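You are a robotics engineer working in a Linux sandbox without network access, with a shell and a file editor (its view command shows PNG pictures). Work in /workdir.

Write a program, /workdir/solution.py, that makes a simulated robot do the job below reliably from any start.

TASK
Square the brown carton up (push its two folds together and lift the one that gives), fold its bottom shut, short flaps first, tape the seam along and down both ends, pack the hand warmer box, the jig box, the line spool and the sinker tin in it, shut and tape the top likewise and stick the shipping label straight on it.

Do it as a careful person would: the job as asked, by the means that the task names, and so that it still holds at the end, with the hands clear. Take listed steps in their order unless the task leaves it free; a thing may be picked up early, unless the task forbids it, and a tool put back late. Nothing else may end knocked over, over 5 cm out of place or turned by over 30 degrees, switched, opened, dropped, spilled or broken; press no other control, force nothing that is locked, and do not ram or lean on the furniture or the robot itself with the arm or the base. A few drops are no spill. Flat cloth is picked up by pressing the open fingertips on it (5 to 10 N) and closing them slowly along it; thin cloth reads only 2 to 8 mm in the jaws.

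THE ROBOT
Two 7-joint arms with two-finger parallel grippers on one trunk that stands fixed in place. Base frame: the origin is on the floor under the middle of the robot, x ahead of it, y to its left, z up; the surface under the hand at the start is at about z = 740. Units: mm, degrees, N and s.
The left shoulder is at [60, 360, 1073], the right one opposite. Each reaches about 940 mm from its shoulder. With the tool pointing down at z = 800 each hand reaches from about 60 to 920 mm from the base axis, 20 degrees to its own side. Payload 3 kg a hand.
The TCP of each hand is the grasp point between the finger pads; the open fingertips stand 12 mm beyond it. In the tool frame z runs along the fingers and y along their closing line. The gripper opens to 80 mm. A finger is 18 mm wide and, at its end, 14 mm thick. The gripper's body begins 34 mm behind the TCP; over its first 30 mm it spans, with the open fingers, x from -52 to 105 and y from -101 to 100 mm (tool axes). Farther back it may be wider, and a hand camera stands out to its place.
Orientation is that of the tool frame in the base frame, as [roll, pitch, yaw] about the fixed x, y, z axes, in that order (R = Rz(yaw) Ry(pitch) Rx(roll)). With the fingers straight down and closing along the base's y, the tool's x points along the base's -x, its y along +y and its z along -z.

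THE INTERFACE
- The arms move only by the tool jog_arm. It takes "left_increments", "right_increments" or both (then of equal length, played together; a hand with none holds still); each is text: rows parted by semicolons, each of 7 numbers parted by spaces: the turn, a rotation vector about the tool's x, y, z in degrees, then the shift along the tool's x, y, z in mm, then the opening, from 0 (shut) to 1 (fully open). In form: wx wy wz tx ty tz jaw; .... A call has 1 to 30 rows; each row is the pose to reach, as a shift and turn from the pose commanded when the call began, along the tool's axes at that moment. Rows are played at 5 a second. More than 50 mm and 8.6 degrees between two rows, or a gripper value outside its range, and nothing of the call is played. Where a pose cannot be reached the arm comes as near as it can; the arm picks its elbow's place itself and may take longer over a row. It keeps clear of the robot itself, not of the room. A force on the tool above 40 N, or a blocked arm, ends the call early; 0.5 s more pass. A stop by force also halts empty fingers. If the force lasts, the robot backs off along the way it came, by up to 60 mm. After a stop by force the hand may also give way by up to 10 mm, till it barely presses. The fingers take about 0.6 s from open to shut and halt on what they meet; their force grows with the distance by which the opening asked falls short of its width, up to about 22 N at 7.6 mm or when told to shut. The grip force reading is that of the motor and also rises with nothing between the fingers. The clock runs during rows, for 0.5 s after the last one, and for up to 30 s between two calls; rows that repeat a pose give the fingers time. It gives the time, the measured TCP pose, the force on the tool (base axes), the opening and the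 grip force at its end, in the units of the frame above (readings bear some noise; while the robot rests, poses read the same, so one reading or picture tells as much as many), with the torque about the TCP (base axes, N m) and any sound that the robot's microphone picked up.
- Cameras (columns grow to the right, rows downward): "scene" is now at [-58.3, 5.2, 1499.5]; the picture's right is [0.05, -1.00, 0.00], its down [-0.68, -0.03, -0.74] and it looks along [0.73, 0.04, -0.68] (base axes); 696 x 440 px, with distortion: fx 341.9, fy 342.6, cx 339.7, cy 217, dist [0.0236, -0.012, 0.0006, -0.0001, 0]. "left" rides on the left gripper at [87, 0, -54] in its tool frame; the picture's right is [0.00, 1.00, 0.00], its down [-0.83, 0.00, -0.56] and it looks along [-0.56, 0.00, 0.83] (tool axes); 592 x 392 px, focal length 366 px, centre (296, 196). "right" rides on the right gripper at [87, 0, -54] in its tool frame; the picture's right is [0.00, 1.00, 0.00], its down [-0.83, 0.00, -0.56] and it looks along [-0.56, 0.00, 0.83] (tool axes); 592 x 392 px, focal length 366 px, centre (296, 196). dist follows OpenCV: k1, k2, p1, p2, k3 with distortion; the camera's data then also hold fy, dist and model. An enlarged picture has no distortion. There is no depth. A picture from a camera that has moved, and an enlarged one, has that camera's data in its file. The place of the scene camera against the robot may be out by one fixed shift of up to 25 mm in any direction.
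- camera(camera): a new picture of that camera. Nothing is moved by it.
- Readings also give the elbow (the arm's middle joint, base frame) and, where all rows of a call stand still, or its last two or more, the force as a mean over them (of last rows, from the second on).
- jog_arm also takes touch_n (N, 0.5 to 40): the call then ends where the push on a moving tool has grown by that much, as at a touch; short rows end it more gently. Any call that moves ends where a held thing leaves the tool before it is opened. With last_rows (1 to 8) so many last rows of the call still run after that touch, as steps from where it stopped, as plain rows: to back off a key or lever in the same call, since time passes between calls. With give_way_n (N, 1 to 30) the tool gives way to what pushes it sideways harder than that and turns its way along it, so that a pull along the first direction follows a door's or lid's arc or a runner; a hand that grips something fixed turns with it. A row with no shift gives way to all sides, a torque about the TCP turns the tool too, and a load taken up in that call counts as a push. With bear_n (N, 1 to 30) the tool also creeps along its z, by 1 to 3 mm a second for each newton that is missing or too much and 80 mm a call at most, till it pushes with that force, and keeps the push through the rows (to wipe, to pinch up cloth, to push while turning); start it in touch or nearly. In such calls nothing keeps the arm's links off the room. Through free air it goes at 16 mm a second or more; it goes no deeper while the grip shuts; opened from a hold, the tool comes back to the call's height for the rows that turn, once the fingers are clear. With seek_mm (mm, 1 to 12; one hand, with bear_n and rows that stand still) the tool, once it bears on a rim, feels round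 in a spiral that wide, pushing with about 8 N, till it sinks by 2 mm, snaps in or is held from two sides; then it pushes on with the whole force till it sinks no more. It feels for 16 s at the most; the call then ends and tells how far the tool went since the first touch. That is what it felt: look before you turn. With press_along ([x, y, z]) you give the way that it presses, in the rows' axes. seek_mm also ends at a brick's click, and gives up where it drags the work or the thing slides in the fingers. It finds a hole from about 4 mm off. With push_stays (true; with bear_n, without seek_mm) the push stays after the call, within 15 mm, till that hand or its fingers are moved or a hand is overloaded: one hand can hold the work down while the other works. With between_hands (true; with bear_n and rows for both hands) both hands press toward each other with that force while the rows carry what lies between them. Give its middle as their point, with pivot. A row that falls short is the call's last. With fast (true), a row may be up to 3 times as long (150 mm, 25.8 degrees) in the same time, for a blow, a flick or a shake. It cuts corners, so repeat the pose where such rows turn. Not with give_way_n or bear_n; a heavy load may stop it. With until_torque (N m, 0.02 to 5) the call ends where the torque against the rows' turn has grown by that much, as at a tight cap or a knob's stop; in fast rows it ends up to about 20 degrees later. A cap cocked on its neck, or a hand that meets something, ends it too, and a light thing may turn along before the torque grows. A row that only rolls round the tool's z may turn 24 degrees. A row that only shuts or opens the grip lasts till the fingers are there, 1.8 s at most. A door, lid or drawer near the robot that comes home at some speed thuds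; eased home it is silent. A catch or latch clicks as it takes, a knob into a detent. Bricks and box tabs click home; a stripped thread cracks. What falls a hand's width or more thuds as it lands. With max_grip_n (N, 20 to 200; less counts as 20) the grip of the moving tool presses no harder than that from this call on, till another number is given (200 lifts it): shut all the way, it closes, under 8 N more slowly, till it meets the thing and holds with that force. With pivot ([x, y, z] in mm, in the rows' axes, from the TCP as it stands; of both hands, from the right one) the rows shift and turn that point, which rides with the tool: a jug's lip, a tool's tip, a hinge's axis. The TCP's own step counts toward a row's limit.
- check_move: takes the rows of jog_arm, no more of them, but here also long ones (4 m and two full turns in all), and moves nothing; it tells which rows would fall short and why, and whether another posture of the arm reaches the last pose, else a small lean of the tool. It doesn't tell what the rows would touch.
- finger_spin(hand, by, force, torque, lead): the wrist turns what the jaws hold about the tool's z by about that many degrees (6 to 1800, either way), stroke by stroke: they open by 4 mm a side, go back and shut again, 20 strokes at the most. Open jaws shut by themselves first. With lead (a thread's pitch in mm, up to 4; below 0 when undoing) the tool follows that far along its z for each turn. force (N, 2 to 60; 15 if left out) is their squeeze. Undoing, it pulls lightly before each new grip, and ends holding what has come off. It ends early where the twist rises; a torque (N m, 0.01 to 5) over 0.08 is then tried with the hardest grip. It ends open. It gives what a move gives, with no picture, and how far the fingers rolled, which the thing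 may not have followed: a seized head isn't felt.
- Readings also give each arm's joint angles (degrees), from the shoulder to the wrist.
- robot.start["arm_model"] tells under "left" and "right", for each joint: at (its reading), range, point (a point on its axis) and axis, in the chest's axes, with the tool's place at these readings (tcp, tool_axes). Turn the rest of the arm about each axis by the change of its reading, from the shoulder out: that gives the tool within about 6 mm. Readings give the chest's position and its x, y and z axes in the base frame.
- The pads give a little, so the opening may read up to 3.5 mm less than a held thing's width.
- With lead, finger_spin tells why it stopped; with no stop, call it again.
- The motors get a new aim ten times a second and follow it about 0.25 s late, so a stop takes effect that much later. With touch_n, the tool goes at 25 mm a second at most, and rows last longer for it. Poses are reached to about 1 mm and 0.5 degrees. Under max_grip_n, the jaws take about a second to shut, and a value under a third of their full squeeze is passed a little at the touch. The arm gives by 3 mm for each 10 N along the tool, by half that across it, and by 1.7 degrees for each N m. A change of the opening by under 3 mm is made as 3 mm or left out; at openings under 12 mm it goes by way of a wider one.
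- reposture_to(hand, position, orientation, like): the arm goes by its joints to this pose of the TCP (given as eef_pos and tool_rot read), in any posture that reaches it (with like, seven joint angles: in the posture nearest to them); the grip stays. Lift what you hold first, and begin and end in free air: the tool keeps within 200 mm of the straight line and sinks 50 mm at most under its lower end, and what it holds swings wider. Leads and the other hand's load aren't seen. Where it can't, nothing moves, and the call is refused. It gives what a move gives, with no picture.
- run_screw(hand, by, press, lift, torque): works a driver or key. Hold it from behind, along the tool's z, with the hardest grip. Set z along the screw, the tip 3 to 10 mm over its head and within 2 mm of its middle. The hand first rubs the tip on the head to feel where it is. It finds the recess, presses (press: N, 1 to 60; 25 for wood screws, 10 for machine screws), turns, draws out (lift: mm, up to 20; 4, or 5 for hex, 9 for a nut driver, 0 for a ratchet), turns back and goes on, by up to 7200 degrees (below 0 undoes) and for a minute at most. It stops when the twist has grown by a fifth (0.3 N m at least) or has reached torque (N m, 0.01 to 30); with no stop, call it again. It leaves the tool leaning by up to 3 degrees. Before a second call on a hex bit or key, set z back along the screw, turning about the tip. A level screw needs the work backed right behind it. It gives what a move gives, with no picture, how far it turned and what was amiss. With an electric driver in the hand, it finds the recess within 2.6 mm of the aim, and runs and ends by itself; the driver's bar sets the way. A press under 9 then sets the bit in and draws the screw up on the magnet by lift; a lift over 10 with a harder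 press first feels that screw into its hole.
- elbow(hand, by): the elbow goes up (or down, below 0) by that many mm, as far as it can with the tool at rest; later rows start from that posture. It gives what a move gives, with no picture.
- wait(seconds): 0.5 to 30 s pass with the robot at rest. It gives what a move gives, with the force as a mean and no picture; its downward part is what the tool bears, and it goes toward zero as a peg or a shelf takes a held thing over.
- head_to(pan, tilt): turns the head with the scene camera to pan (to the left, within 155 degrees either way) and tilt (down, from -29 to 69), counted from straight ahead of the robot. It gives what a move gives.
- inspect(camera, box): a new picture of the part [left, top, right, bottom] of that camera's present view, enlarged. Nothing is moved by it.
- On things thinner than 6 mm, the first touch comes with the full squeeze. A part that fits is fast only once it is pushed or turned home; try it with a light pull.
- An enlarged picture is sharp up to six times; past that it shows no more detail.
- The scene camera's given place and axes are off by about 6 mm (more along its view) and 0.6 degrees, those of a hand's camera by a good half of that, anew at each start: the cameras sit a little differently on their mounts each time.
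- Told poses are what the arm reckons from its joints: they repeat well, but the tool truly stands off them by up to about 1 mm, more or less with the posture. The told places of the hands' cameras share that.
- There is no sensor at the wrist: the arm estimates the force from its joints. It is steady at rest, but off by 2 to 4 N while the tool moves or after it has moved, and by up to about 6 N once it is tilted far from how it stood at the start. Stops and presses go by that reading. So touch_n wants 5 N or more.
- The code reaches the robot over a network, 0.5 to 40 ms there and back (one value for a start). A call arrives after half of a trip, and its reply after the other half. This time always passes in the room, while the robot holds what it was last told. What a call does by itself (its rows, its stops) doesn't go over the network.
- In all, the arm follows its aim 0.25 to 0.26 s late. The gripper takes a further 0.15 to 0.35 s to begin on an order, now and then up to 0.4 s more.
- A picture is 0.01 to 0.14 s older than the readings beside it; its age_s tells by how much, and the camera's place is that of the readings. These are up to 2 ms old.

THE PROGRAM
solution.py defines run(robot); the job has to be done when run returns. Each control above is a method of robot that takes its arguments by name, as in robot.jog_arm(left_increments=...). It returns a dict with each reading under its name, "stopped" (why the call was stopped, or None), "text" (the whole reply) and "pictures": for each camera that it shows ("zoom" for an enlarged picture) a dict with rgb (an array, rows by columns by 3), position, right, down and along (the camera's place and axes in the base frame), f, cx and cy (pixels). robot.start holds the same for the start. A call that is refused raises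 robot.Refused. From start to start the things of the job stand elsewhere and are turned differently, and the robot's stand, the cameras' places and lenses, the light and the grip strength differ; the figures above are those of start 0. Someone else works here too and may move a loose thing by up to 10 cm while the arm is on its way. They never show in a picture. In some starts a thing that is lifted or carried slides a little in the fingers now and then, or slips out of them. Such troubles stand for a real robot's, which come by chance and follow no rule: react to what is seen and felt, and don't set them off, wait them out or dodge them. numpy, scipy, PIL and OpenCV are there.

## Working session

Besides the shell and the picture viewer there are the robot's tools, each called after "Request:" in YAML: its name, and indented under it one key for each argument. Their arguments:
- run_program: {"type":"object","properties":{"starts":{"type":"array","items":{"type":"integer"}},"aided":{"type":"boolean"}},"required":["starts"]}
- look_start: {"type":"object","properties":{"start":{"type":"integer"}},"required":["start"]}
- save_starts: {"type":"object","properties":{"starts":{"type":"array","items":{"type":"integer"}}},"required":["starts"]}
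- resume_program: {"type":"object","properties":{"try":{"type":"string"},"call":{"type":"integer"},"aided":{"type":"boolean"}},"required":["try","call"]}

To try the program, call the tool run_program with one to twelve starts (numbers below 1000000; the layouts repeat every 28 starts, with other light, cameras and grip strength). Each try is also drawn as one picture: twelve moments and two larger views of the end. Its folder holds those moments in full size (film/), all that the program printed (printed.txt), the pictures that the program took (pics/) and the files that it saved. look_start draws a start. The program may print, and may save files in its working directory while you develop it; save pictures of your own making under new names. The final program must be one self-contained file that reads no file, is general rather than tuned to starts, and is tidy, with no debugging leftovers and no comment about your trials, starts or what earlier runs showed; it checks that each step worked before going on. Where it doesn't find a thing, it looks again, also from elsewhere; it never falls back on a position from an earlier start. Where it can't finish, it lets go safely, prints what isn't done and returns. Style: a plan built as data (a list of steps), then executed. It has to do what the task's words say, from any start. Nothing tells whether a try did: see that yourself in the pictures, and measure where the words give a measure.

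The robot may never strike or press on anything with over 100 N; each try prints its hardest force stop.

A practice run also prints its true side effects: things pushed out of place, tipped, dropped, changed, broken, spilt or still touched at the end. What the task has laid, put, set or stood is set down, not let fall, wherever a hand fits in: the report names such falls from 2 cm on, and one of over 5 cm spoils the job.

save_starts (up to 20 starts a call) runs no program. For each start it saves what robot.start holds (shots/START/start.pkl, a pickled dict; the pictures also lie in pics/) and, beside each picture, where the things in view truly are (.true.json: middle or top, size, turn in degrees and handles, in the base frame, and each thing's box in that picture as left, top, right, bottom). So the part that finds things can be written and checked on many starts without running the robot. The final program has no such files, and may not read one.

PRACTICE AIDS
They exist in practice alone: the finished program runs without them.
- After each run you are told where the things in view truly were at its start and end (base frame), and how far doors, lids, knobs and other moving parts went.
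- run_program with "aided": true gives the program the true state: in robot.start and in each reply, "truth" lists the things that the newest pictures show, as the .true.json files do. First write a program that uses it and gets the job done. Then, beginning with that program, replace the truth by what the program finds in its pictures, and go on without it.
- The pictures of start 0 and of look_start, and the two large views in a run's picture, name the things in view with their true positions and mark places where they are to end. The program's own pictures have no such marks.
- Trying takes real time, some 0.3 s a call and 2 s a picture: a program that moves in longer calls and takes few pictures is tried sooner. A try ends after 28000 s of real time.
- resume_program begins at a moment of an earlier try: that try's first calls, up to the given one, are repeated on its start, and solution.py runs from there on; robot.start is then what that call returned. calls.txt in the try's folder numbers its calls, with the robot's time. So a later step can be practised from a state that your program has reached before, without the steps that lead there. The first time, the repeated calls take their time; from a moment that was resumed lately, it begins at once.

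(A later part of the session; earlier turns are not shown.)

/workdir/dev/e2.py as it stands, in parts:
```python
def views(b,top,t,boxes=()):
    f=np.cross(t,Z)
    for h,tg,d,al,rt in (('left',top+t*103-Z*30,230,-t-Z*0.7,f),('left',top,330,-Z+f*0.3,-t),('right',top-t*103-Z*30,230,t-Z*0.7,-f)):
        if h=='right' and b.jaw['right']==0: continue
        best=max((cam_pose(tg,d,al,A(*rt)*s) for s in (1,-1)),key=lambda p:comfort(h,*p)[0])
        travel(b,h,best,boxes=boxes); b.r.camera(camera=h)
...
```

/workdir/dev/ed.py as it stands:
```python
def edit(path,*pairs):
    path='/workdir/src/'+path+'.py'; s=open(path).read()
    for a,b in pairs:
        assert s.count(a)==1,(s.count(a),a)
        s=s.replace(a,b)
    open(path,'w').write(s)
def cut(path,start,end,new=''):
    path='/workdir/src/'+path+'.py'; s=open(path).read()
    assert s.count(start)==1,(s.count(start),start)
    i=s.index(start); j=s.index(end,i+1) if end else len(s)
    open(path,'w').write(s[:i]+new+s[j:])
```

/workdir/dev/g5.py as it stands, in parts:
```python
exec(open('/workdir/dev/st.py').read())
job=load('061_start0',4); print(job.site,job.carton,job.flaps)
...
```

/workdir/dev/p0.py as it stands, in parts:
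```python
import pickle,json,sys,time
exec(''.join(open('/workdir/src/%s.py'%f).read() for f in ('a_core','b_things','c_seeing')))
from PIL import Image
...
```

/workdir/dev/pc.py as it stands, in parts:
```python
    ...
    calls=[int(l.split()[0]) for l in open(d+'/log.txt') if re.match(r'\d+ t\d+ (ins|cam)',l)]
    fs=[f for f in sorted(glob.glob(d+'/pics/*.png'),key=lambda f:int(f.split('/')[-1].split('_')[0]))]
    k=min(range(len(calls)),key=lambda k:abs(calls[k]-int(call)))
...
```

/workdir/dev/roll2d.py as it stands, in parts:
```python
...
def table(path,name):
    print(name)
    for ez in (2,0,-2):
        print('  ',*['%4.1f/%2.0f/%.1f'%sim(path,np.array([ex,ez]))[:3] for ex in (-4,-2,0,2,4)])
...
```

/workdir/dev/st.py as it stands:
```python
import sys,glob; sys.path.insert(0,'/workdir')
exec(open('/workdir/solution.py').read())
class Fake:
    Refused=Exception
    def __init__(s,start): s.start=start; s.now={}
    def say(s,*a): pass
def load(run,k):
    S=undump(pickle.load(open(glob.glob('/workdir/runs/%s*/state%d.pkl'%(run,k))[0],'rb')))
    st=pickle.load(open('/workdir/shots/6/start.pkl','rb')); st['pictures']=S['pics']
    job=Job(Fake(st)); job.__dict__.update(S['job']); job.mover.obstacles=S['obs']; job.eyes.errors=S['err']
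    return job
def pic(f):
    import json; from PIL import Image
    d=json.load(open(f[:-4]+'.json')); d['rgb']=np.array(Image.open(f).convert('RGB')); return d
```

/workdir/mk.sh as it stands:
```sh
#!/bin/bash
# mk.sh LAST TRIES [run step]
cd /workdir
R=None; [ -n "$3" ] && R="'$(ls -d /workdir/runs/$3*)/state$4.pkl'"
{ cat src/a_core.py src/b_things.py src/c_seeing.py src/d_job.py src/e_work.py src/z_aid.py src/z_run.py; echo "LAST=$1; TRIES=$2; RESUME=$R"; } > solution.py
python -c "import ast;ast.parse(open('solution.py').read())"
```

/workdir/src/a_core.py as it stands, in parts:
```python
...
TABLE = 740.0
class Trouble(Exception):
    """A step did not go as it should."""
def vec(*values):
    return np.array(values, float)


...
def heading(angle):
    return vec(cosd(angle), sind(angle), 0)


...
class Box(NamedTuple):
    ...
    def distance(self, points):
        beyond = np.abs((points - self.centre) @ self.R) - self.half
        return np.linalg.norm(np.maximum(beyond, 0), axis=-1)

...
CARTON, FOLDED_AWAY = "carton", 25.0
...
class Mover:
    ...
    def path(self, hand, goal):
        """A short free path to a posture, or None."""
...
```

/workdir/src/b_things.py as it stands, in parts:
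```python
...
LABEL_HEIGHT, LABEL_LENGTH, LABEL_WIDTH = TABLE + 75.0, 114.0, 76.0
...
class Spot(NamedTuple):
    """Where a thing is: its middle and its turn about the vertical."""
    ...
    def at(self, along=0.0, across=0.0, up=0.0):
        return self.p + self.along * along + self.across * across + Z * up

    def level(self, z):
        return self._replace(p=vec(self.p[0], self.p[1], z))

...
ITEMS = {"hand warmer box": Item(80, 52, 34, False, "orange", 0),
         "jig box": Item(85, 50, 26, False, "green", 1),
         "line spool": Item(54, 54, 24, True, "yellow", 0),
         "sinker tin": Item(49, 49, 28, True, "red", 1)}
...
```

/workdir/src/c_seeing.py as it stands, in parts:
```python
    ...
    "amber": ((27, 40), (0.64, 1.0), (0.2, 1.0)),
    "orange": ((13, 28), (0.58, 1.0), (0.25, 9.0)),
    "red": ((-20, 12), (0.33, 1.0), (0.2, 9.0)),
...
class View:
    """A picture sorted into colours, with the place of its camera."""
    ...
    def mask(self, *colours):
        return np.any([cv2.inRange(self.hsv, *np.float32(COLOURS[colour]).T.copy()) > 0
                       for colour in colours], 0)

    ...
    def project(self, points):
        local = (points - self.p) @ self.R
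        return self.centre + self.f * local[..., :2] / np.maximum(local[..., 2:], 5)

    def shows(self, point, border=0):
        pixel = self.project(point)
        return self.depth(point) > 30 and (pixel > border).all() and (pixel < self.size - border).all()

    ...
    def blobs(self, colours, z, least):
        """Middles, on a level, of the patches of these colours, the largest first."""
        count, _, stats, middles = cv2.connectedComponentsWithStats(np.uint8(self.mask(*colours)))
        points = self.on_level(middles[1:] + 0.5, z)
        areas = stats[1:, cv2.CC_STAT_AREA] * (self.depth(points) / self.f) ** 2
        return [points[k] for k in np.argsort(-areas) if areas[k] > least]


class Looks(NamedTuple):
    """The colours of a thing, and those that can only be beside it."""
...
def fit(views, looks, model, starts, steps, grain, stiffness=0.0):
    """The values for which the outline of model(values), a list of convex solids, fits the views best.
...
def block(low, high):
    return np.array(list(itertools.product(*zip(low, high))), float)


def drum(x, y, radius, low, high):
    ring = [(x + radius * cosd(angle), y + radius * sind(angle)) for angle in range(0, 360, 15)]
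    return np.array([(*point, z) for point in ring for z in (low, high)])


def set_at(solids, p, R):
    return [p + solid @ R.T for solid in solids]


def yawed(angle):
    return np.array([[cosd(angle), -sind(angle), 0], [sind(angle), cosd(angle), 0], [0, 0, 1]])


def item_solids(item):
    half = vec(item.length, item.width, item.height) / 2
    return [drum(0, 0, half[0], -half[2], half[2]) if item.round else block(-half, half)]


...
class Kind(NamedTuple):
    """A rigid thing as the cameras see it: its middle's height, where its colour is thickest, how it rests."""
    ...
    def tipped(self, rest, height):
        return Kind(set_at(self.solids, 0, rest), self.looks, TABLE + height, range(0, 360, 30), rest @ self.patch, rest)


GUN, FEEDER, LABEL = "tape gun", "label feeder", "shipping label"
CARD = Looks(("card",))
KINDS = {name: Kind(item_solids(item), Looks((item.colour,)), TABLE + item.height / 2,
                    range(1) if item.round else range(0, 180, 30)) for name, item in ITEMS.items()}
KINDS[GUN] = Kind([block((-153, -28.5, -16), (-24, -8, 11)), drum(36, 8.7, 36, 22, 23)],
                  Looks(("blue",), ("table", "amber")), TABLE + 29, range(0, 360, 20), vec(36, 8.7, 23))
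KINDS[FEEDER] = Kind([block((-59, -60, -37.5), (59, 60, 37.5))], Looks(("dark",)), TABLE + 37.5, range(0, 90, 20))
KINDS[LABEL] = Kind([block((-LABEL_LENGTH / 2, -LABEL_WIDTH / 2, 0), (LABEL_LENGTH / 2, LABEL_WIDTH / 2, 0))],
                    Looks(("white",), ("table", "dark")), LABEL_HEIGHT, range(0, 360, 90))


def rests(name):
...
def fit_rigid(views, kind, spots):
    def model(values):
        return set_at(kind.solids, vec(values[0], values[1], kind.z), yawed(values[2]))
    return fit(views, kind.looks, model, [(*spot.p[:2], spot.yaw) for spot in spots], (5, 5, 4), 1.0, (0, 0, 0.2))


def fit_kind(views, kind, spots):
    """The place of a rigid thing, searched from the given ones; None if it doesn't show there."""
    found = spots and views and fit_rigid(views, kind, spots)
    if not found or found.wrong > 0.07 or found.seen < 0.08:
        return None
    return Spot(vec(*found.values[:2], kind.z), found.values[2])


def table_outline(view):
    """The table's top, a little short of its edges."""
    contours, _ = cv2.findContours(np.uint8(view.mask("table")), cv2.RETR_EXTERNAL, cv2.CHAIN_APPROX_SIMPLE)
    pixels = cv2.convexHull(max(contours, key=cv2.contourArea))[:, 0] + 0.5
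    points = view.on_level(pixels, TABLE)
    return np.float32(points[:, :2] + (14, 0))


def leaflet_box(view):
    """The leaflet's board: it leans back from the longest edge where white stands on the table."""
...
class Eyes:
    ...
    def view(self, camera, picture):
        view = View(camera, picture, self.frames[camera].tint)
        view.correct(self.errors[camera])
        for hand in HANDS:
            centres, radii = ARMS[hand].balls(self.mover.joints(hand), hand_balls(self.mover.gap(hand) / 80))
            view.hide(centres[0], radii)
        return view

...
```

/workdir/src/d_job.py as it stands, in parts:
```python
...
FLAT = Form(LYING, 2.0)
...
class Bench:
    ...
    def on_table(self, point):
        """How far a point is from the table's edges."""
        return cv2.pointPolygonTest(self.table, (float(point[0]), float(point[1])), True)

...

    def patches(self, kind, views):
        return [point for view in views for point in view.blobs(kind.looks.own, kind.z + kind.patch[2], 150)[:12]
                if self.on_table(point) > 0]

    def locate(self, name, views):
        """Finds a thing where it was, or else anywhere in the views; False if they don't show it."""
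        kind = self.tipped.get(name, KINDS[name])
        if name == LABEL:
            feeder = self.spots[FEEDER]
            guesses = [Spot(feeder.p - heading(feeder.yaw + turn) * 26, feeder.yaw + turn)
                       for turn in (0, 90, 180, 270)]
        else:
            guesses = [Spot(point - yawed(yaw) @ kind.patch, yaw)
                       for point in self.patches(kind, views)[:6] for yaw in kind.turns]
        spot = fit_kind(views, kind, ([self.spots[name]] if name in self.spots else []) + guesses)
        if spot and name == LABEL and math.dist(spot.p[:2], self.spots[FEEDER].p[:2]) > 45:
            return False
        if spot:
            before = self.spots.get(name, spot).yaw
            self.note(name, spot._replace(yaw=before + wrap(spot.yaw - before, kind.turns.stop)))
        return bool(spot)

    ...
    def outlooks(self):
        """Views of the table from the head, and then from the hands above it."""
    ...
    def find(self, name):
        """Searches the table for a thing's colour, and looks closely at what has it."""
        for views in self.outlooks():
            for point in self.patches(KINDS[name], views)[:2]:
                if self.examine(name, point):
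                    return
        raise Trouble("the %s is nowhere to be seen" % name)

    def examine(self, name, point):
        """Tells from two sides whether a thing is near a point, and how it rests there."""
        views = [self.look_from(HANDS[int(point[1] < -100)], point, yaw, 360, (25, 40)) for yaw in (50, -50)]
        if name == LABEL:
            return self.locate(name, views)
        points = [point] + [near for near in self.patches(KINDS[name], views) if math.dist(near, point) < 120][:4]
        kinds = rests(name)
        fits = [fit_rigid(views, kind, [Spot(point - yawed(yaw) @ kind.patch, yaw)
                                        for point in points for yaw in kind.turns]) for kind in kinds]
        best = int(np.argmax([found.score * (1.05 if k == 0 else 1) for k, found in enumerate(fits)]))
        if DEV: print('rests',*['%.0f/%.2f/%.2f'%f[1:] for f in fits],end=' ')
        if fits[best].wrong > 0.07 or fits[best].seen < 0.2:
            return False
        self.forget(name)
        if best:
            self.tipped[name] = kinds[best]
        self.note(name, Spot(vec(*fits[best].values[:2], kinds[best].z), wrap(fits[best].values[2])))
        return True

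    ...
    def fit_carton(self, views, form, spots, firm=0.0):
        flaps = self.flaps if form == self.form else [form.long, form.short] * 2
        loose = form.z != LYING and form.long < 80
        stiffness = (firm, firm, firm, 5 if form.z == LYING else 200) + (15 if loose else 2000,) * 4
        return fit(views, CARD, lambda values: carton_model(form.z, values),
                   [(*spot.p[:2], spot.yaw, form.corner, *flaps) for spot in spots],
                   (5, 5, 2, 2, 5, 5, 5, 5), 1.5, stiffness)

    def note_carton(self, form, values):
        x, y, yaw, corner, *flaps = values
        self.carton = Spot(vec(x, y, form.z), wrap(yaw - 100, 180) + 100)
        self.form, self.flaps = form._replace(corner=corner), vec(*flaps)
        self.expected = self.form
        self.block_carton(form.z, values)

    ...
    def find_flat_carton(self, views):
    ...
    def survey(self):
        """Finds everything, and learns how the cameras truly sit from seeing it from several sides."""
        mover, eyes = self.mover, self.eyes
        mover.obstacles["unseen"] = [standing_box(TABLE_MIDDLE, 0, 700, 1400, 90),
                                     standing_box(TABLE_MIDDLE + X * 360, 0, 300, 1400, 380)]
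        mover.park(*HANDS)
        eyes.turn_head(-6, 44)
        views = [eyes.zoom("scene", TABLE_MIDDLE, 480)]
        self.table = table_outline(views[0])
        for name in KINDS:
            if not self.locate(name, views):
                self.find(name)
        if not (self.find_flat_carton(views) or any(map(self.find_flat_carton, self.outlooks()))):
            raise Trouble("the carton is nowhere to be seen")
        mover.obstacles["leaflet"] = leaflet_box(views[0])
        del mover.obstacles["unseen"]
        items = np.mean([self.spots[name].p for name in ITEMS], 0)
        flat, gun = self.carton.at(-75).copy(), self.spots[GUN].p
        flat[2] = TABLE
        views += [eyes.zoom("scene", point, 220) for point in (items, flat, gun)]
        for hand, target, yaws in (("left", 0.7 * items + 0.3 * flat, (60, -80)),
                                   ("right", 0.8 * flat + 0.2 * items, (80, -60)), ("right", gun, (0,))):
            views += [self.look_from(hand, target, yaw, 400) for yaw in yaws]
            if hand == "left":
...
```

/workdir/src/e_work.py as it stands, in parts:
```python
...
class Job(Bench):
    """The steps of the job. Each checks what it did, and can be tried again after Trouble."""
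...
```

View /workdir/runs/066_start2/film.png

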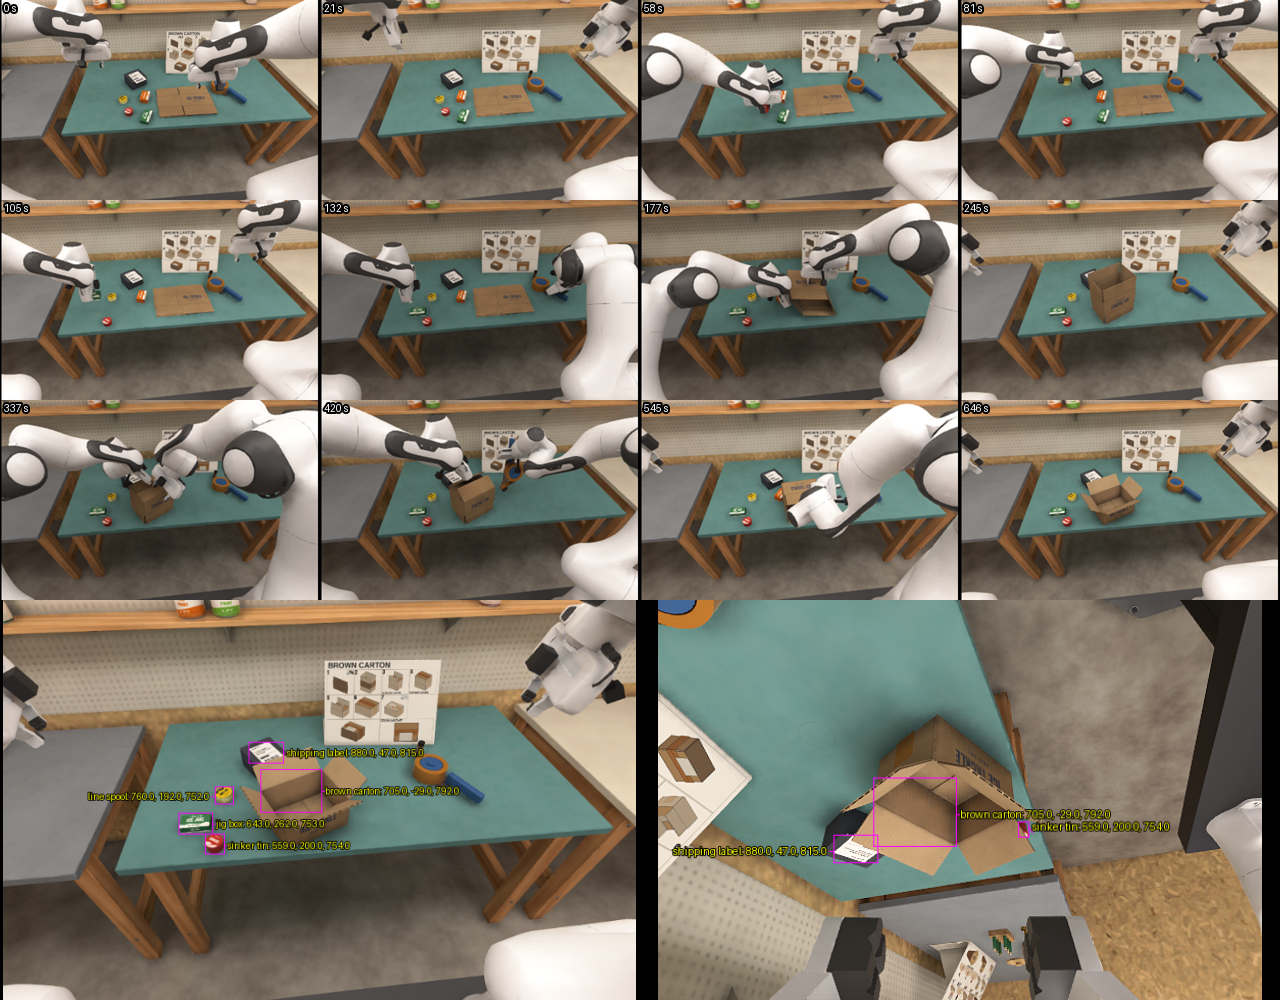

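```bash
cd /workdir && ./mk.sh 99 4 && ls runs/066_start2/pics | head -30 && cat > dev/sv.py <<'E'
exec(open('/workdir/dev/st.py').read())
DEV=False
d=glob.glob('/workdir/runs/%s*'%sys.argv[1])[0]
fs=sorted(glob.glob(d+'/pics/*.png'),key=lambda f:int(f.split('/')[-1].split('_')[0]))
st=pickle.load(open('/workdir/shots/6/start.pkl','rb')); job=Job(Fake(st))
z=[f for f in fs if 'zoom' in f][0]; sc=[f for f in fs if 'scene' in f][-1 if len([f for f in fs if 'scene' in f])<3 else 1]
t=View('scene',pic(sc),None).tint
v=View('scene',pic(z),t); job.table=table_outline(v)
for n in KINDS:
    print(n,[p[:2].round() for p in job.patches(KINDS[n],[v])][:6],job.locate(n,[v]),job.spots.get(n))
for n in ITEMS:
    k=KINDS[n]
    for p in job.patches(k,[v])[:6]:
        f=fit_rigid([v],k,[Spot(p,y) for y in k.turns]); print('  ',n,f.values.round(),'%.0f %.2f %.2f'%f[1:])
E
python dev/sv.py 066_start2
```

```text
000_left.json
000_left.png
000_right.json
000_right.png
000_scene.json
000_scene.png
007_scene.json
007_scene.png
008_zoom.json
008_zoom.png
009_zoom.json
009_zoom.png
010_zoom.json
010_zoom.png
011_zoom.json
011_zoom.png
016_left.json
016_left.png
020_left.json
020_left.png
027_right.json
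027_right.png
032_right.json
032_right.png
035_right.json
035_right.png
041_left.json
041_left.png
044_left.json
044_left.png
hand warmer box [array([701.,  10.]), array([1042., -504.])] True Spot(p=array([1038.87409271, -502.88933239,  757.        ]), yaw=np.float64(21.657068525641044))
jig box [array([565.,   6.]), array([740., 163.])] True Spot(p=array([569.25439778,  -2.48417371, 753.        ]), yaw=np.float64(-18.206711087704257))
line spool [array([731., 141.])] True Spot(p=array([723.67871943, 139.94596556, 752.        ]), yaw=np.float64(-3.6383028593283457))
sinker tin [array([614.,  98.])] True Spot(p=array([614.77703924,  99.88617784, 754.        ]), yaw=np.float64(2.536695088014035))
tape gun [array([ 662., -570.]), array([ 789., -510.])] True Spot(p=array([ 760.80042631, -533.59562859,  769.        ]), yaw=np.float64(26.704559848404276))
label feeder [array([886.,  68.]), array([ 701., -523.])] True Spot(p=array([905.80884893,  62.70203339, 777.5       ]), yaw=np.float64(23.166715931320457))
shipping label [array([1228., -557.]), array([877.,  47.]), array([ 925., -455.]), array([521., -19.]), array([682., -19.])] True Spot(p=array([874.50051528,  46.685492  , 815.        ]), yaw=np.float64(30.33042714487049))
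   hand warmer box [733.  -0. -14.] 1429 0.36 0.00
   hand warmer box [1038. -502.   22.] 643 0.14 0.00
   jig box [569.  -2. -18.] 2591 0.65 0.00
   jig box [733. 142.  12.] -1070 0.05 0.22
   line spool [724. 140.  -4.] 1683 0.74 0.00
   sinker tin [615. 100.   3.] 1692 0.79 0.00
```

```bash
cd /workdir && cat >> dev/sv.py <<'E'
im=pic(z)['rgb'].copy(); m=v.mask('orange'); im2=im.copy(); im2[m]=(255,0,255)
from PIL import Image
Image.fromarray(np.vstack([im,im2])).save('/workdir/pics/m.png'); print(im.shape, job.table.round().tolist())
E
python dev/sv.py 066_start2 | tail -1
```

```text
(441, 696, 3) [[1237.0, -969.0], [987.0, -970.0], [720.0, -967.0], [501.0, -816.0], [500.0, -801.0], [499.0, -701.0], [498.0, -614.0], [498.0, -592.0], [496.0, -120.0], [495.0, 105.0], [495.0, 421.0], [497.0, 440.0], [508.0, 452.0], [513.0, 455.0], [515.0, 456.0], [521.0, 456.0], [558.0, 457.0], [609.0, 457.0], [981.0, 456.0], [1135.0, 454.0], [1208.0, 453.0], [1228.0, 452.0], [1230.0, 422.0], [1231.0, 379.0], [1233.0, 242.0], [1235.0, 8.0], [1241.0, -754.0], [1241.0, -927.0]]
```

View /workdir/pics/m.png

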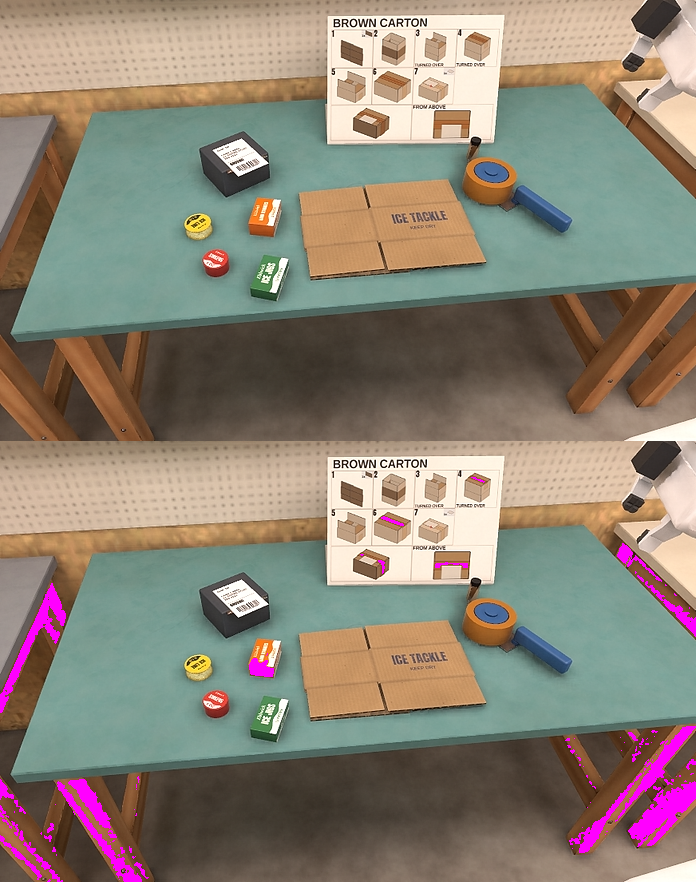

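```bash
cd /workdir && cat > dev/col.py <<'E'
exec(open('/workdir/dev/st.py').read())
import json
# colour of the items' tops in the saved starts
for name in ('hand warmer box',):
  for s in sorted(int(x.split('/')[-1]) for x in glob.glob('/workdir/shots/*')):
    o=[]
    for c in ('scene','left'):
        T={t['name']:t for t in json.load(open('/workdir/shots/%d/pics/000_%s.true.json'%(s,c)))['things']}
        if name not in T: continue
        v=View(c,pic('/workdir/shots/%d/pics/000_%s.png'%(s,c)),None); t=T[name]
        l,tp,r,b=[int(x) for x in t['box']]; h=v.hsv[max(tp,0):b,max(l,0):r].reshape(-1,3)
        m=(h[:,1]>.5)&(h[:,0]<60)&(h[:,0]>0)
        if m.sum()>10: o.append('%s n%d h%s s%.2f v%.2f'%(c[0],m.sum(),np.percentile(h[m,0],(10,50,90)).round().astype(int),np.median(h[m,1]),np.median(h[m,2])))
    print(s,*o)
E
python dev/col.py; python - <<'E'
import sys; sys.argv=['','066_start2']
exec(open('/workdir/dev/sv.py').read().split('for n in KINDS')[0])
for y in range(200,238,4): print(y,pic(z)['rgb'][y,258],v.hsv[y,258].round(2), pic(z)['rgb'][195,490], v.hsv[195,490].round(2))
E
```

```text
0 s n381 h[22 24 25] s0.73 v0.78 l n3535 h[22 25 26] s0.87 v0.82
1 s n271 h[23 25 26] s0.72 v0.76 l n2600 h[23 26 29] s0.84 v0.73
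2 s n366 h[22 25 28] s0.79 v0.76 l n3401 h[23 27 29] s0.81 v0.73
3 s n283 h[23 24 25] s0.70 v0.72 l n3855 h[22 24 25] s0.82 v0.75
4 s n306 h[23 24 25] s0.70 v0.82 l n2323 h[22 23 24] s0.81 v0.89
5 s n296 h[22 23 24] s0.71 v0.82 l n86 h[21 22 22] s0.68 v0.49
6 s n277 h[23 25 27] s0.65 v0.75 l n2708 h[23 24 25] s0.84 v0.83
7 s n276 h[23 24 25] s0.73 v0.82 l n2315 h[22 23 25] s0.84 v0.85
8 s n505 h[23 24 27] s0.78 v0.72 l n4351 h[22 23 24] s0.81 v0.77
9 s n352 h[24 25 26] s0.65 v0.76 l n2122 h[22 23 24] s0.79 v0.81
10 s n354 h[23 24 25] s0.73 v0.78 l n3435 h[22 25 26] s0.85 v0.89
11 s n441 h[23 24 25] s0.75 v0.83 l n1768 h[23 28 29] s0.78 v0.74
12 s n298 h[23 24 26] s0.73 v0.76 l n2256 h[21 22 25] s0.81 v0.81
13 s n213 h[23 26 29] s0.69 v0.77 l n1516 h[23 25 26] s0.72 v0.80
14 s n318 h[23 24 25] s0.71 v0.69 l n4834 h[23 25 26] s0.83 v0.76
15 s n281 h[24 26 29] s0.63 v0.78 l n4444 h[23 25 26] s0.85 v0.84
16 s n248 h[24 25 26] s0.75 v0.79 l n2663 h[22 23 25] s0.81 v0.66
17 s n407 h[23 24 26] s0.75 v0.80 l n2829 h[21 23 24] s0.83 v0.82
18 s n229 h[23 24 25] s0.67 v0.77 l n1705 h[22 25 28] s0.79 v0.76
19 s n239 h[23 24 26] s0.61 v0.81 l n3597 h[23 25 27] s0.85 v0.80
20 s n186 h[23 24 25] s0.62 v0.83 l n2467 h[22 23 24] s0.78 v0.87
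21 s n387 h[22 23 25] s0.74 v0.71 l n4816 h[22 23 25] s0.84 v0.82
22 s n181 h[24 27 29] s0.63 v0.81 l n2827 h[23 25 26] s0.77 v0.82
23 s n353 h[23 23 25] s0.64 v0.87 l n3001 h[22 24 25] s0.85 v0.89
24 s n371 h[23 24 26] s0.74 v0.72 l n3124 h[24 26 27] s0.79 v0.73
25 s n289 h[23 24 26] s0.73 v0.78 l n4087 h[22 23 26] s0.83 v0.85
26 s n407 h[23 24 25] s0.74 v0.80 l n3897 h[22 23 23] s0.81 v0.86
27 s n378 h[23 25 27] s0.76 v0.79 l n2397 h[22 23 25] s0.83 v0.82
200 [252 122  21] [28.39  0.89  0.77] [150  91  38] [31.56  0.73  0.47]
204 [231 114  24] [29.97  0.8   0.76] [150  91  38] [31.56  0.73  0.47]
208 [247 161  86] [34.63  0.59  0.77] [150  91  38] [31.56  0.73  0.47]
212 [229 111  20] [29.34  0.82  0.75] [150  91  38] [31.56  0.73  0.47]
216 [241 120  30] [28.4   0.82  0.75] [150  91  38] [31.56  0.73  0.47]
220 [249 133  47] [28.47  0.78  0.78] [150  91  38] [31.56  0.73  0.47]
224 [226 118  53] [25.17  0.79  0.68] [150  91  38] [31.56  0.73  0.47]
228 [176  81  29] [23.09  0.83  0.55] [150  91  38] [31.56  0.73  0.47]
232 [151  67  23] [22.62  0.83  0.48] [150  91  38] [31.56  0.73  0.47]
236 [123 133 119] [101.52   0.14   0.4 ] [150  91  38] [31.56  0.73  0.47]
```

```bash
cd /workdir && python - <<'E'
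import sys; sys.path.insert(0,'dev')
from ed import *
edit('c_seeing',
('"orange": ((13, 28), (0.58, 1.0), (0.25, 9.0)),','"orange": ((13, 31), (0.6, 1.0), (0.25, 9.0)),'),
('''def fit_kind(views, kind, spots):
    """The place of a rigid thing, searched from the given ones; None if it doesn't show there."""
    found = spots and views and fit_rigid(views, kind, spots)
    if not found or found.wrong > 0.07 or found.seen < 0.08:
        return None
    return Spot(vec(*found.values[:2], kind.z), found.values[2])
''','''def fit_kind(views, kind, known, *guesses):
    """The place of a rigid thing: near the known spots, or near a group of guesses where it shows well."""
    fits = [(fit_rigid(views, kind, spots), least)
            for spots, least in ((known, 0.08), *((group, 0.2) for group in guesses)) if spots and views]
    fits = [found for found, least in fits if found.wrong < 0.07 and found.seen > least]
    if not fits:
        return None
    values = max(fits, key=lambda found: found.score).values
    return Spot(vec(*values[:2], kind.z), values[2])
'''),
('''KINDS = {name: Kind(item_solids(item), Looks((item.colour,)), TABLE + item.height / 2,
                    range(1) if item.round else range(0, 180, 30)) for name, item in ITEMS.items()}
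KINDS[GUN] = Kind([block((-153, -28.5, -16), (-24, -8, 11)), drum(36, 8.7, 36, 22, 23)],
                  Looks(("blue",), ("table", "amber")), TABLE + 29, range(0, 360, 20), vec(36, 8.7, 23))
KINDS[FEEDER] = Kind([block((-59, -60, -37.5), (59, 60, 37.5))], Looks(("dark",)), TABLE + 37.5, range(0, 90, 20))
KINDS[LABEL] = Kind([block((-LABEL_LENGTH / 2, -LABEL_WIDTH / 2, 0), (LABEL_LENGTH / 2, LABEL_WIDTH / 2, 0))],
                    Looks(("white",), ("table", "dark")), LABEL_HEIGHT, range(0, 360, 90))
''','''KINDS = {
    GUN: Kind([block((-153, -28.5, -16), (-24, -8, 11)), drum(36, 8.7, 36, 22, 23)],
              Looks(("blue",), ("table", "amber")), TABLE + 29, range(0, 360, 20), vec(36, 8.7, 23)),
    FEEDER: Kind([block((-59, -60, -37.5), (59, 60, 37.5))], Looks(("dark",)), TABLE + 37.5, range(0, 90, 20)),
    LABEL: Kind([block((-LABEL_LENGTH / 2, -LABEL_WIDTH / 2, 0), (LABEL_LENGTH / 2, LABEL_WIDTH / 2, 0))],
                Looks(("white",), ("table", "dark")), LABEL_HEIGHT, range(0, 360, 90)),
    **{name: Kind(item_solids(item), Looks((item.colour,)), TABLE + item.height / 2,
                  range(1) if item.round else range(0, 180, 30)) for name, item in ITEMS.items()}}
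'''))
edit('d_job',
('''    def patches(self, kind, views):
        return [point for view in views for point in view.blobs(kind.looks.own, kind.z + kind.patch[2], 150)[:12]
                if self.on_table(point) > 0]
''','''    def patches(self, name, views):
        """Places on the table that have a thing's colour; the leaflet, the gun and the carton have such, too."""
        kind = self.tipped.get(name, KINDS[name])
        boxes = [box for key in {LEAFLET, GUN, CARTON} - {name} for box in self.mover.obstacles.get(key, ())]
        return [point for view in views for point in view.blobs(kind.looks.own, kind.z + kind.patch[2], 150)[:20]
                if self.on_table(point) > 0
                and all(box.distance(np.linspace(point, view.p, 200)).all() for box in boxes)]
'''),
('''            guesses = [Spot(feeder.p - heading(feeder.yaw + turn) * 26, feeder.yaw + turn)
                       for turn in (0, 90, 180, 270)]
        else:
            guesses = [Spot(point - yawed(yaw) @ kind.patch, yaw)
                       for point in self.patches(kind, views)[:6] for yaw in kind.turns]
        spot = fit_kind(views, kind, ([self.spots[name]] if name in self.spots else []) + guesses)
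''','''            guesses = [[Spot(feeder.p - heading(feeder.yaw + turn) * 26, feeder.yaw + turn)
                        for turn in (0, 90, 180, 270)]]
        else:
            guesses = [[Spot(point - yawed(yaw) @ kind.patch, yaw) for yaw in kind.turns]
                       for point in self.patches(name, views)[:4]]
        spot = fit_kind(views, kind, [self.spots[name]] if name in self.spots else [], *guesses)
'''),
('self.patches(KINDS[name], views)[:2]','self.patches(name, views)[:2]'),
('for near in self.patches(KINDS[name], views)','for near in self.patches(name, views)'),
('''        self.table = table_outline(views[0])
        for name in KINDS:
            if not self.locate(name, views):
                self.find(name)
        if not (self.find_flat_carton(views) or any(map(self.find_flat_carton, self.outlooks()))):
            raise Trouble("the carton is nowhere to be seen")
        mover.obstacles["leaflet"] = leaflet_box(views[0])
''','''        self.table, mover.obstacles[LEAFLET] = table_outline(views[0]), leaflet_box(views[0])
        if not (self.find_flat_carton(views) or any(map(self.find_flat_carton, self.outlooks()))):
            raise Trouble("the carton is nowhere to be seen")
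        for name in KINDS:
            if not self.locate(name, views):
                self.find(name)
'''),
('''        self.table = table_outline(views[0])
        mover.obstacles["leaflet"] = leaflet_box(views[0])
        for name, spot in list(self.spots.items()):
            self.locate(name, [view for view in views if view.shows(spot.p, 30)])
        self.note_carton(FLAT, self.fit_carton(views, FLAT, [self.carton]).values)
''','''        self.table, mover.obstacles[LEAFLET] = table_outline(views[0]), leaflet_box(views[0])
        self.note_carton(FLAT, self.fit_carton(views, FLAT, [self.carton]).values)
        for name, spot in list(self.spots.items()):
            if not self.locate(name, [view for view in views if view.shows(spot.p, 30)]):
                self.find(name)
'''))
import re
for f in ('e_work',):
    p='/workdir/src/%s.py'%f; s=open(p).read(); s=s.replace('"leaflet"','LEAFLET'); open(p,'w').write(s)
edit('c_seeing',('GUN, FEEDER, LABEL = "tape gun", "label feeder", "shipping label"','GUN, FEEDER, LABEL, LEAFLET = "tape gun", "label feeder", "shipping label", "leaflet"'))
E
./mk.sh 99 4; cat > dev/sv.py <<'E'
exec(open('/workdir/dev/st.py').read())
DEV=False
for d in sys.argv[1:]:
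    fs=sorted(glob.glob(d+'/pics/*.png'),key=lambda f:int(f.split('/')[-1].split('_')[0]))
    st=pickle.load(open('/workdir/shots/6/start.pkl','rb')); job=Job(Fake(st)); t0=time.time()
    z=[f for f in fs if 'zoom' in f][0]; sc=[f for f in fs if 'scene' in f][1]
    v=View('scene',pic(z),View('scene',pic(sc),None).tint); job.table=table_outline(v); job.mover.obstacles[LEAFLET]=leaflet_box(v); job.find_flat_carton([v])
    o=[]
    for n in KINDS:
        k=len(job.patches(n,[v])); ok=job.locate(n,[v])
        o.append('%s:%d %s'%(n.split()[-2][:4],k,'%d,%d/%.2f'%(*job.spots[n].p[:2],fit_rigid([v],KINDS[n],[job.spots[n]]).seen) if ok else 'NO'))
    print(d[5:],*o,'%.0fs'%(time.time()-t0))
E
python dev/sv.py runs/066* runs/065* runs/064_start14 runs/061_start5 $(ls -d runs/*start18 | head -1) $(ls -d runs/05*start6 | head -1)
```

```text
066_start2 tape:2 760,-533/0.99 labe:2 904,62/0.55 ship:6 874,46/0.76 warm:1 733,0/0.59 jig:2 569,-2/0.65 line:1 723,139/0.74 sink:1 614,99/0.79 2s
065_start0 tape:2 829,-631/0.99 labe:2 904,29/0.50 ship:5 868,26/0.87 warm:1 615,177/0.68 jig:1 860,203/0.63 line:1 751,131/0.80 sink:1 676,-23/0.81 2s
065_start1 tape:2 766,-564/0.97 labe:1 890,22/0.50 ship:7 855,13/0.89 warm:1 814,187/0.67 jig:1 572,-10/0.64 line:1 670,255/0.78 sink:1 681,46/0.85 2s
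065_start8 tape:2 659,-615/0.96 labe:2 819,-74/0.50 ship:8 781,-73/0.86 warm:1 664,-43/0.75 jig:1 512,-26/0.61 line:1 735,49/0.76 sink:1 511,79/0.80 1sTraceback (most recent call last):
  File "/workdir/dev/sv.py", line 10, in <module>
    k=len(job.patches(n,[v])); ok=job.locate(n,[v])
                                  ~~~~~~~~~~^^^^^^^
  File "<string>", line 1506, in locate
KeyError: 'label feeder'
```

```bash
cd /workdir && ls runs/064_start14/pics | head -12 | tr '\n' ' '; head -12 runs/064_start14/log.txt | cut -c1-150; python - <<'E'
import sys; sys.argv=['']
exec(open('/workdir/dev/sv.py').read())
d='runs/064_start14'
fs=sorted(glob.glob(d+'/pics/*.png'),key=lambda f:int(f.split('/')[-1].split('_')[0]))
st=pickle.load(open('/workdir/shots/6/start.pkl','rb')); job=Job(Fake(st))
z=[f for f in fs if 'zoom' in f][0]; sc=[f for f in fs if 'scene' in f][1]
v=View('scene',pic(z),View('scene',pic(sc),None).tint); job.table=table_outline(v); job.mover.obstacles[LEAFLET]=leaflet_box(v); job.find_flat_carton([v])
print(job.mover.obstacles[LEAFLET], v.blobs(('dark',),777,150)[:8], job.patches(FEEDER,[v]))
for p in job.patches(FEEDER,[v]): print(fit_rigid([v],KINDS[FEEDER],[Spot(p,y) for y in KINDS[FEEDER].turns]))
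E
```

```text
000_left.json 000_left.png 000_right.json 000_right.png 000_scene.json 000_scene.png 007_scene.json 007_scene.png 008_zoom.json 008_zoom.png 009_zoom.json 009_zoom.png # STEP 0 find the things
1 t2 rep l q20,-20,-12,133,2,62,-26 d1 | L 514,290,1124 F0,-4,-2 g80 R 629,-251,1029 F-1,2,-1 g80 | 
2 t4 rep l q24,-36,-28,133,3,73,-71 d1 | L 466,382,1198 F2,-3,1 g80 R 630,-251,1029 F0,1,-1 g80 | 
3 t6 rep r q7,-11,-10,122,4,67,-37 d1 | L 466,383,1198 F1,-3,0 g80 R 566,-378,1135 F1,2,-1 g80 | 
4 t7 rep r q8,-29,-25,128,8,77,-86 d1 | L 466,382,1199 F2,-4,1 g80 R 466,-463,1198 F2,0,-1 g80 | 
5 t8 hea {'pan': -6, 'tilt': 44} | L 466,383,1199 F2,-4,1 g80 R 466,-463,1198 F2,0,-0 g80 | 
6 t0 cam {'camera': 'scene'} |  | taken
7 t0 ins {'camera': 'scene', 'box': [198, 89, 525, 341]} |  | 1.76 times; it has an f, cx and cy of its own
# SEEN hand warmer box [  2.8 -15.5   0. ] -1.2
# SEEN jig box [  4.7 -15.8   0. ] 0.0
# SEEN line spool [  5.1 -16.6   0. ] 0.1
# SEEN sinker tin [  4.1 -16.8   0. ] -0.2
[Box(centre=array([ 962.17729802, -410.46938351,  925.4135171 ]), R=array([[ 0.95630476,  0.        ,  0.2923717 ],
       [ 0.        ,  1.        ,  0.        ],
       [-0.2923717 ,  0.        ,  0.95630476]]), half=array([ 25.        , 221.59779717, 200.        ]))] [array([739.89490944,  67.51568723, 777.        ]), array([ 1596.97066424, -1436.6490443 ,   777.        ]), array([804.76164361, 505.56286153, 777.        ]), array([ 1288.84540119, -1155.1315529 ,   777.        ]), array([ 372.06793131, -356.07137578,  777.        ]), array([378.62054341, 380.2020185 , 777.        ]), array([ 582.85477771, -472.86807609,  777.        ]), array([ 372.68652122, -573.6565012 ,  777.        ])] [array([739.33936514,  67.46123946, 777.5       ]), array([ 582.40827391, -472.54730948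,  777.5       ]), array([ 793.0500563 , -583.33732675,  777.5       ])]
Fit(values=array([757.0973814 ,  77.79940928, -14.84859607]), score=np.float64(6130.769429064744), seen=np.float64(0.48577394936048024), wrong=np.float64(0.07334899504045941))
Fit(values=array([ 656.23011249, -440.18237154,    0.83011299]), score=np.float64(-2684.247905338975), seen=np.float64(0.020054694621695533), wrong=np.float64(0.1371923427529626))
Fit(values=array([ 9.95297382e+02, -5.00440887e+02, -7.20701714e-12]), score=np.float64(-6.492637001545379e-25), seen=np.float64(0.0), wrong=np.float64(0.0))
```

```bash
cd /workdir && cat > dev/fd.py <<'E'
exec(open('/workdir/dev/st.py').read())
import json
for s in sorted(int(x.split('/')[-1]) for x in glob.glob('/workdir/shots/*')):
    o=[]
    T={t['name']:t for c in ('scene','left','right') for t in json.load(open('/workdir/shots/%d/pics/000_%s.true.json'%(s,c)))['things']}
    t=T['shipping label']; lab=Spot(vec(*t['centre']),t['yaw']+90); f=Spot(lab.at(26),lab.yaw).level(777.5)
    for c in ('scene','left','right'):
        v=View(c,pic('/workdir/shots/%d/pics/000_%s.png'%(s,c)),None)
        if v.shows(f.p,20):
            r=fit_rigid([v],KINDS[FEEDER],[f]); o.append('%s %.2f/%.2f'%(c[0],r.seen,r.wrong))
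    print(s,*o,end=' | ')
E
python dev/fd.py; grep -n "feeder" runs/064_start14/log.txt | head -5; sed -n 12,30p runs/064_start14/log.txt | cut -c1-100
```

```text
0 s 0.43/0.04 l 0.55/0.06 r 0.53/0.03 | 1 s 0.43/0.07 l 0.74/0.01 r 0.43/0.07 | 2 s 0.52/0.04 l 0.51/0.07 r 0.44/0.00 | 3 s 0.27/0.05 l 0.56/0.00 r 0.52/0.01 | 4 s 0.40/0.08 l 0.54/0.02 r 0.37/0.00 | 5 s 0.38/0.06 r 0.74/0.03 | 6 s 0.46/0.04 l 0.52/0.00 r 0.53/0.03 | 7 s 0.27/0.01 l 0.49/0.06 | 8 s 0.47/0.05 l 0.46/0.01 r 0.41/0.01 | 9 s 0.46/0.07 l 0.47/0.02 r 0.65/0.02 | 10 s 0.46/0.03 l 0.45/0.08 r 0.58/0.05 | 11 s 0.18/0.00 l 0.50/0.06 r 0.41/0.05 | 12 s 0.51/0.06 l 0.47/0.05 | 13 s 0.43/0.06 l 0.47/0.06 | 14 s 0.40/0.07 l 0.44/0.06 | 15 s 0.47/0.05 l 0.71/0.04 r 0.57/0.03 | 16 s 0.35/0.03 l 0.45/0.09 | 17 s 0.42/0.01 l 0.56/0.00 r 0.57/0.02 | 18 s 0.39/0.05 l 0.69/0.05 r 0.55/0.03 | 19 s 0.45/0.08 l 0.42/0.08 | 20 s 0.40/0.08 l 0.56/0.06 | 21 s 0.42/0.08 l 0.56/0.03 r 0.47/0.01 | 22 s 0.27/0.05 r 0.60/0.00 | 23 s 0.43/0.07 l 0.41/0.06 r 0.44/0.01 | 24 s 0.46/0.02 l 0.62/0.01 r 0.59/0.02 | 25 s 0.42/0.08 l 0.50/0.06 r 0.45/0.01 | 26 s 0.43/0.10 l 0.43/0.09 | 27 s 0.50/0.04 l 0.46/0.05 r 0.51/0.02 | # SEEN sinker tin [  4.1 -16.8   0. ] -0.2
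# SEEN shipping label [  3.5 -17.3   0. ] 0.4
#   C 704 -184 96 0 -0 0 -0 0 err [  6.  -18.4] 0.7 in=654,-171,818/-85
8 t0 ins {'camera': 'scene', 'box': [198, 186, 371, 319]} |  | 3.33 times; it has an f, cx and cy of
9 t0 ins {'camera': 'scene', 'box': [308, 157, 458, 273]} |  | 3.81 times; it has an f, cx and cy of
10 t0 ins {'camera': 'scene', 'box': [375, 157, 532, 278]} |  | 3.66 times; it has an f, cx and cy o
11 t12 rep l q27,-22,-23,123,8,71,-33 d2 | L 526,302,1196 F1,-1,1 g80 R 466,-463,1199 F2,0,0 g80 | 
12 t13 rep l q31,-8,-18,114,14,70,5 d5 | L 572,200,1172 F2,-2,1 g80 R 466,-463,1199 F2,1,-1 g80 | 
13 t15 rep l q35,6,-13,105,19,68,44 d5 | L 592,82,1124 F1,-2,0 g80 R 466,-464,1198 F1,2,-1 g80 | 
14 t17 rep l q39,20,-7,96,24,66,82 d3 | L 584,-39,1057 F2,-2,0 g80 R 466,-463,1198 F0,0,-1 g80 | 
15 t0 cam {'camera': 'left'} |  | taken
16 t18 rep l q26,22,10,92,6,74,45 d0 | L 571,-22,1035 F-0,-3,0 g80 R 466,-463,1199 F-0,-0,-0 g80 | 
17 t20 rep l q15,25,25,89,-12,81,6 d0 | L 575,3,1034 F-2,-4,2 g80 R 466,-463,1199 F-0,1,-1 g80 | 
18 t21 rep l q5,28,39,86,-29,88,-32 d1 | L 596,34,1057 F-0,-5,1 g80 R 466,-463,1199 F-1,1,-1 g80 | 
19 t0 cam {'camera': 'left'} |  | taken
20 t23 rep l q1,-1,16,109,-6,82,-57 d4 | L 563,229,1132 F-1,-2,1 g80 R 467,-463,1198 F-2,1,-0 g80 | 
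21 t25 rep l q-3,-31,-7,132,16,75,-83 d1 | L 466,383,1199 F1,-1,-1 g80 R 466,-463,1199 F-2,0,-1 g80 
22 t26 rep r q-0,-3,3,110,-11,78,-68 d2 | L 466,382,1199 F3,-2,0 g80 R 586,-367,1145 F-1,0,-0 g80 | 
23 t28 rep r q-9,23,32,93,-29,79,-50 d0 | L 466,383,1199 F4,-2,-0 g80 R 674,-224,1049 F-1,-2,0 g80 |
```

```bash
cd /workdir && cat > dev/fd.py <<'E'
exec(open('/workdir/dev/st.py').read())
import json
from PIL import Image
out=[]
for s,c in ((26,'left'),(16,'left'),(19,'left'),(1,'right')):
    T={t['name']:t for c in ('scene','left','right') for t in json.load(open('/workdir/shots/%d/pics/000_%s.true.json'%(s,c)))['things']}
    t=T['shipping label']; lab=Spot(vec(*t['centre']),t['yaw']+90); f=Spot(lab.at(26),lab.yaw).level(777.5)
    P=pic('/workdir/shots/%d/pics/000_%s.png'%(s,c)); v=View(c,P,None); r=fit_rigid([v],KINDS[FEEDER],[f]); print(T.get('label feeder'),r,f)
    im=P['rgb'].copy(); im[v.mask('table')]//=2
    px=v.project(set_at(KINDS[FEEDER].solids,vec(*r.values[:2],777.5),yawed(r.values[2]))[0]); u,w=px.mean(0).astype(int)
    im=cv2.resize(im,None,fx=2,fy=2); cv2.polylines(im,[cv2.convexHull(np.int32(px*2))],True,(255,0,0)); im=np.pad(im,((200,200),(200,200),(0,0)))
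    out.append(im[2*w+40:2*w+360,2*u+40:2*u+360])
Image.fromarray(np.hstack(out)).save('/workdir/pics/m.png')
E
python dev/fd.py
```

```text
{'name': 'label feeder', 'centre': [770.0, 100.0, 777.0], 'size': [120.0, 118.0, 75.0], 'yaw': -55.0, 'tilt': 0, 'foot_top_z': [740.0, 815.0], 'box': [531, 273, 592, 376]} Fit(values=array([776.51565049, 107.6749656 ,  31.22395738]), score=np.float64(5356.066509113625), seen=np.float64(0.426505470961818), wrong=np.float64(0.0940393297115311)) Spot(p=array([769.29795315, 100.91298735, 777.5       ]), yaw=35.0)
None Fit(values=array([882.96065208, 131.97091632, -17.91999617]), score=np.float64(5366.841407016247), seen=np.float64(0.44664218879545187), wrong=np.float64(0.08634371668838091)) Spot(p=array([875.72746942, 132.96555815, 777.5       ]), yaw=-18.0)
{'name': 'label feeder', 'centre': [820.0, 119.0, 777.0], 'size': [120.0, 118.0, 75.0], 'yaw': -121.0, 'tilt': 0, 'foot_top_z': [740.0, 815.0], 'box': [507, 274, 592, 392]} Fit(values=array([836.68859329, 115.75366454, -31.47204017]), score=np.float64(5901.924342870531), seen=np.float64(0.416462981944335), wrong=np.float64(0.07876685326815422)) Spot(p=array([820.28634982, 118.60901005, 777.5       ]), yaw=-31.0)
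None Fit(values=array([880.87192925, -60.74946804, -11.67655829]), score=np.float64(7619.099574773891), seen=np.float64(0.4256514382402707), wrong=np.float64(0.07458544839255499)) Spot(p=array([865.22768888,   4.28996929, 777.5       ]), yaw=14.0)
```

View /workdir/pics/m.png

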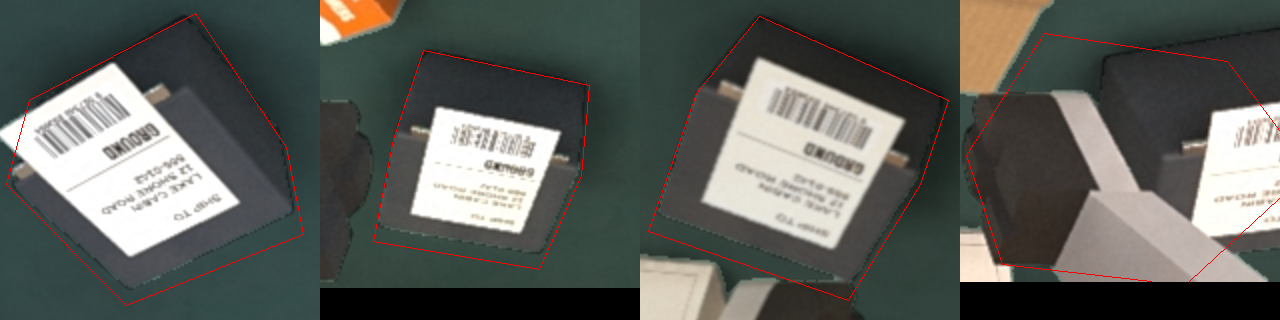

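```bash
cd /workdir && cat > dev/fd.py <<'E'
exec(open('/workdir/dev/st.py').read())
import json
R=[]
for s in range(28):
    T={t['name']:t for c in ('scene','left','right') for t in json.load(open('/workdir/shots/%d/pics/000_%s.true.json'%(s,c)))['things']}
    t=T['shipping label']; lab=Spot(vec(*t['centre']),t['yaw']+90); f=Spot(lab.at(26),lab.yaw).level(777.5)
    for c in ('left','right'):
        v=View(c,pic('/workdir/shots/%d/pics/000_%s.png'%(s,c)),None)
        if v.shows(f.p,60) and v.project(f.p)[1]<230:
            m=lambda q:set_at([block((q[0],q[2],-37.5),(q[1],q[3],36))],f.p,yawed(f.yaw))
            r=fit([v],Looks(('dark',)),m,[(-52,52,-56,56)],(4,4,4,4),1.0,30); R.append([*r.values,r.seen,r.wrong])
print(np.percentile(R,(10,50,90),axis=0).round(2),len(R))
E
python dev/fd.py
```

```text
[[-51.79  51.74 -56.48  59.9    0.43   0.  ]
 [-51.79  51.74 -56.48  59.9    0.43   0.  ]
 [-51.79  51.74 -56.48  59.9    0.43   0.  ]] 1
```

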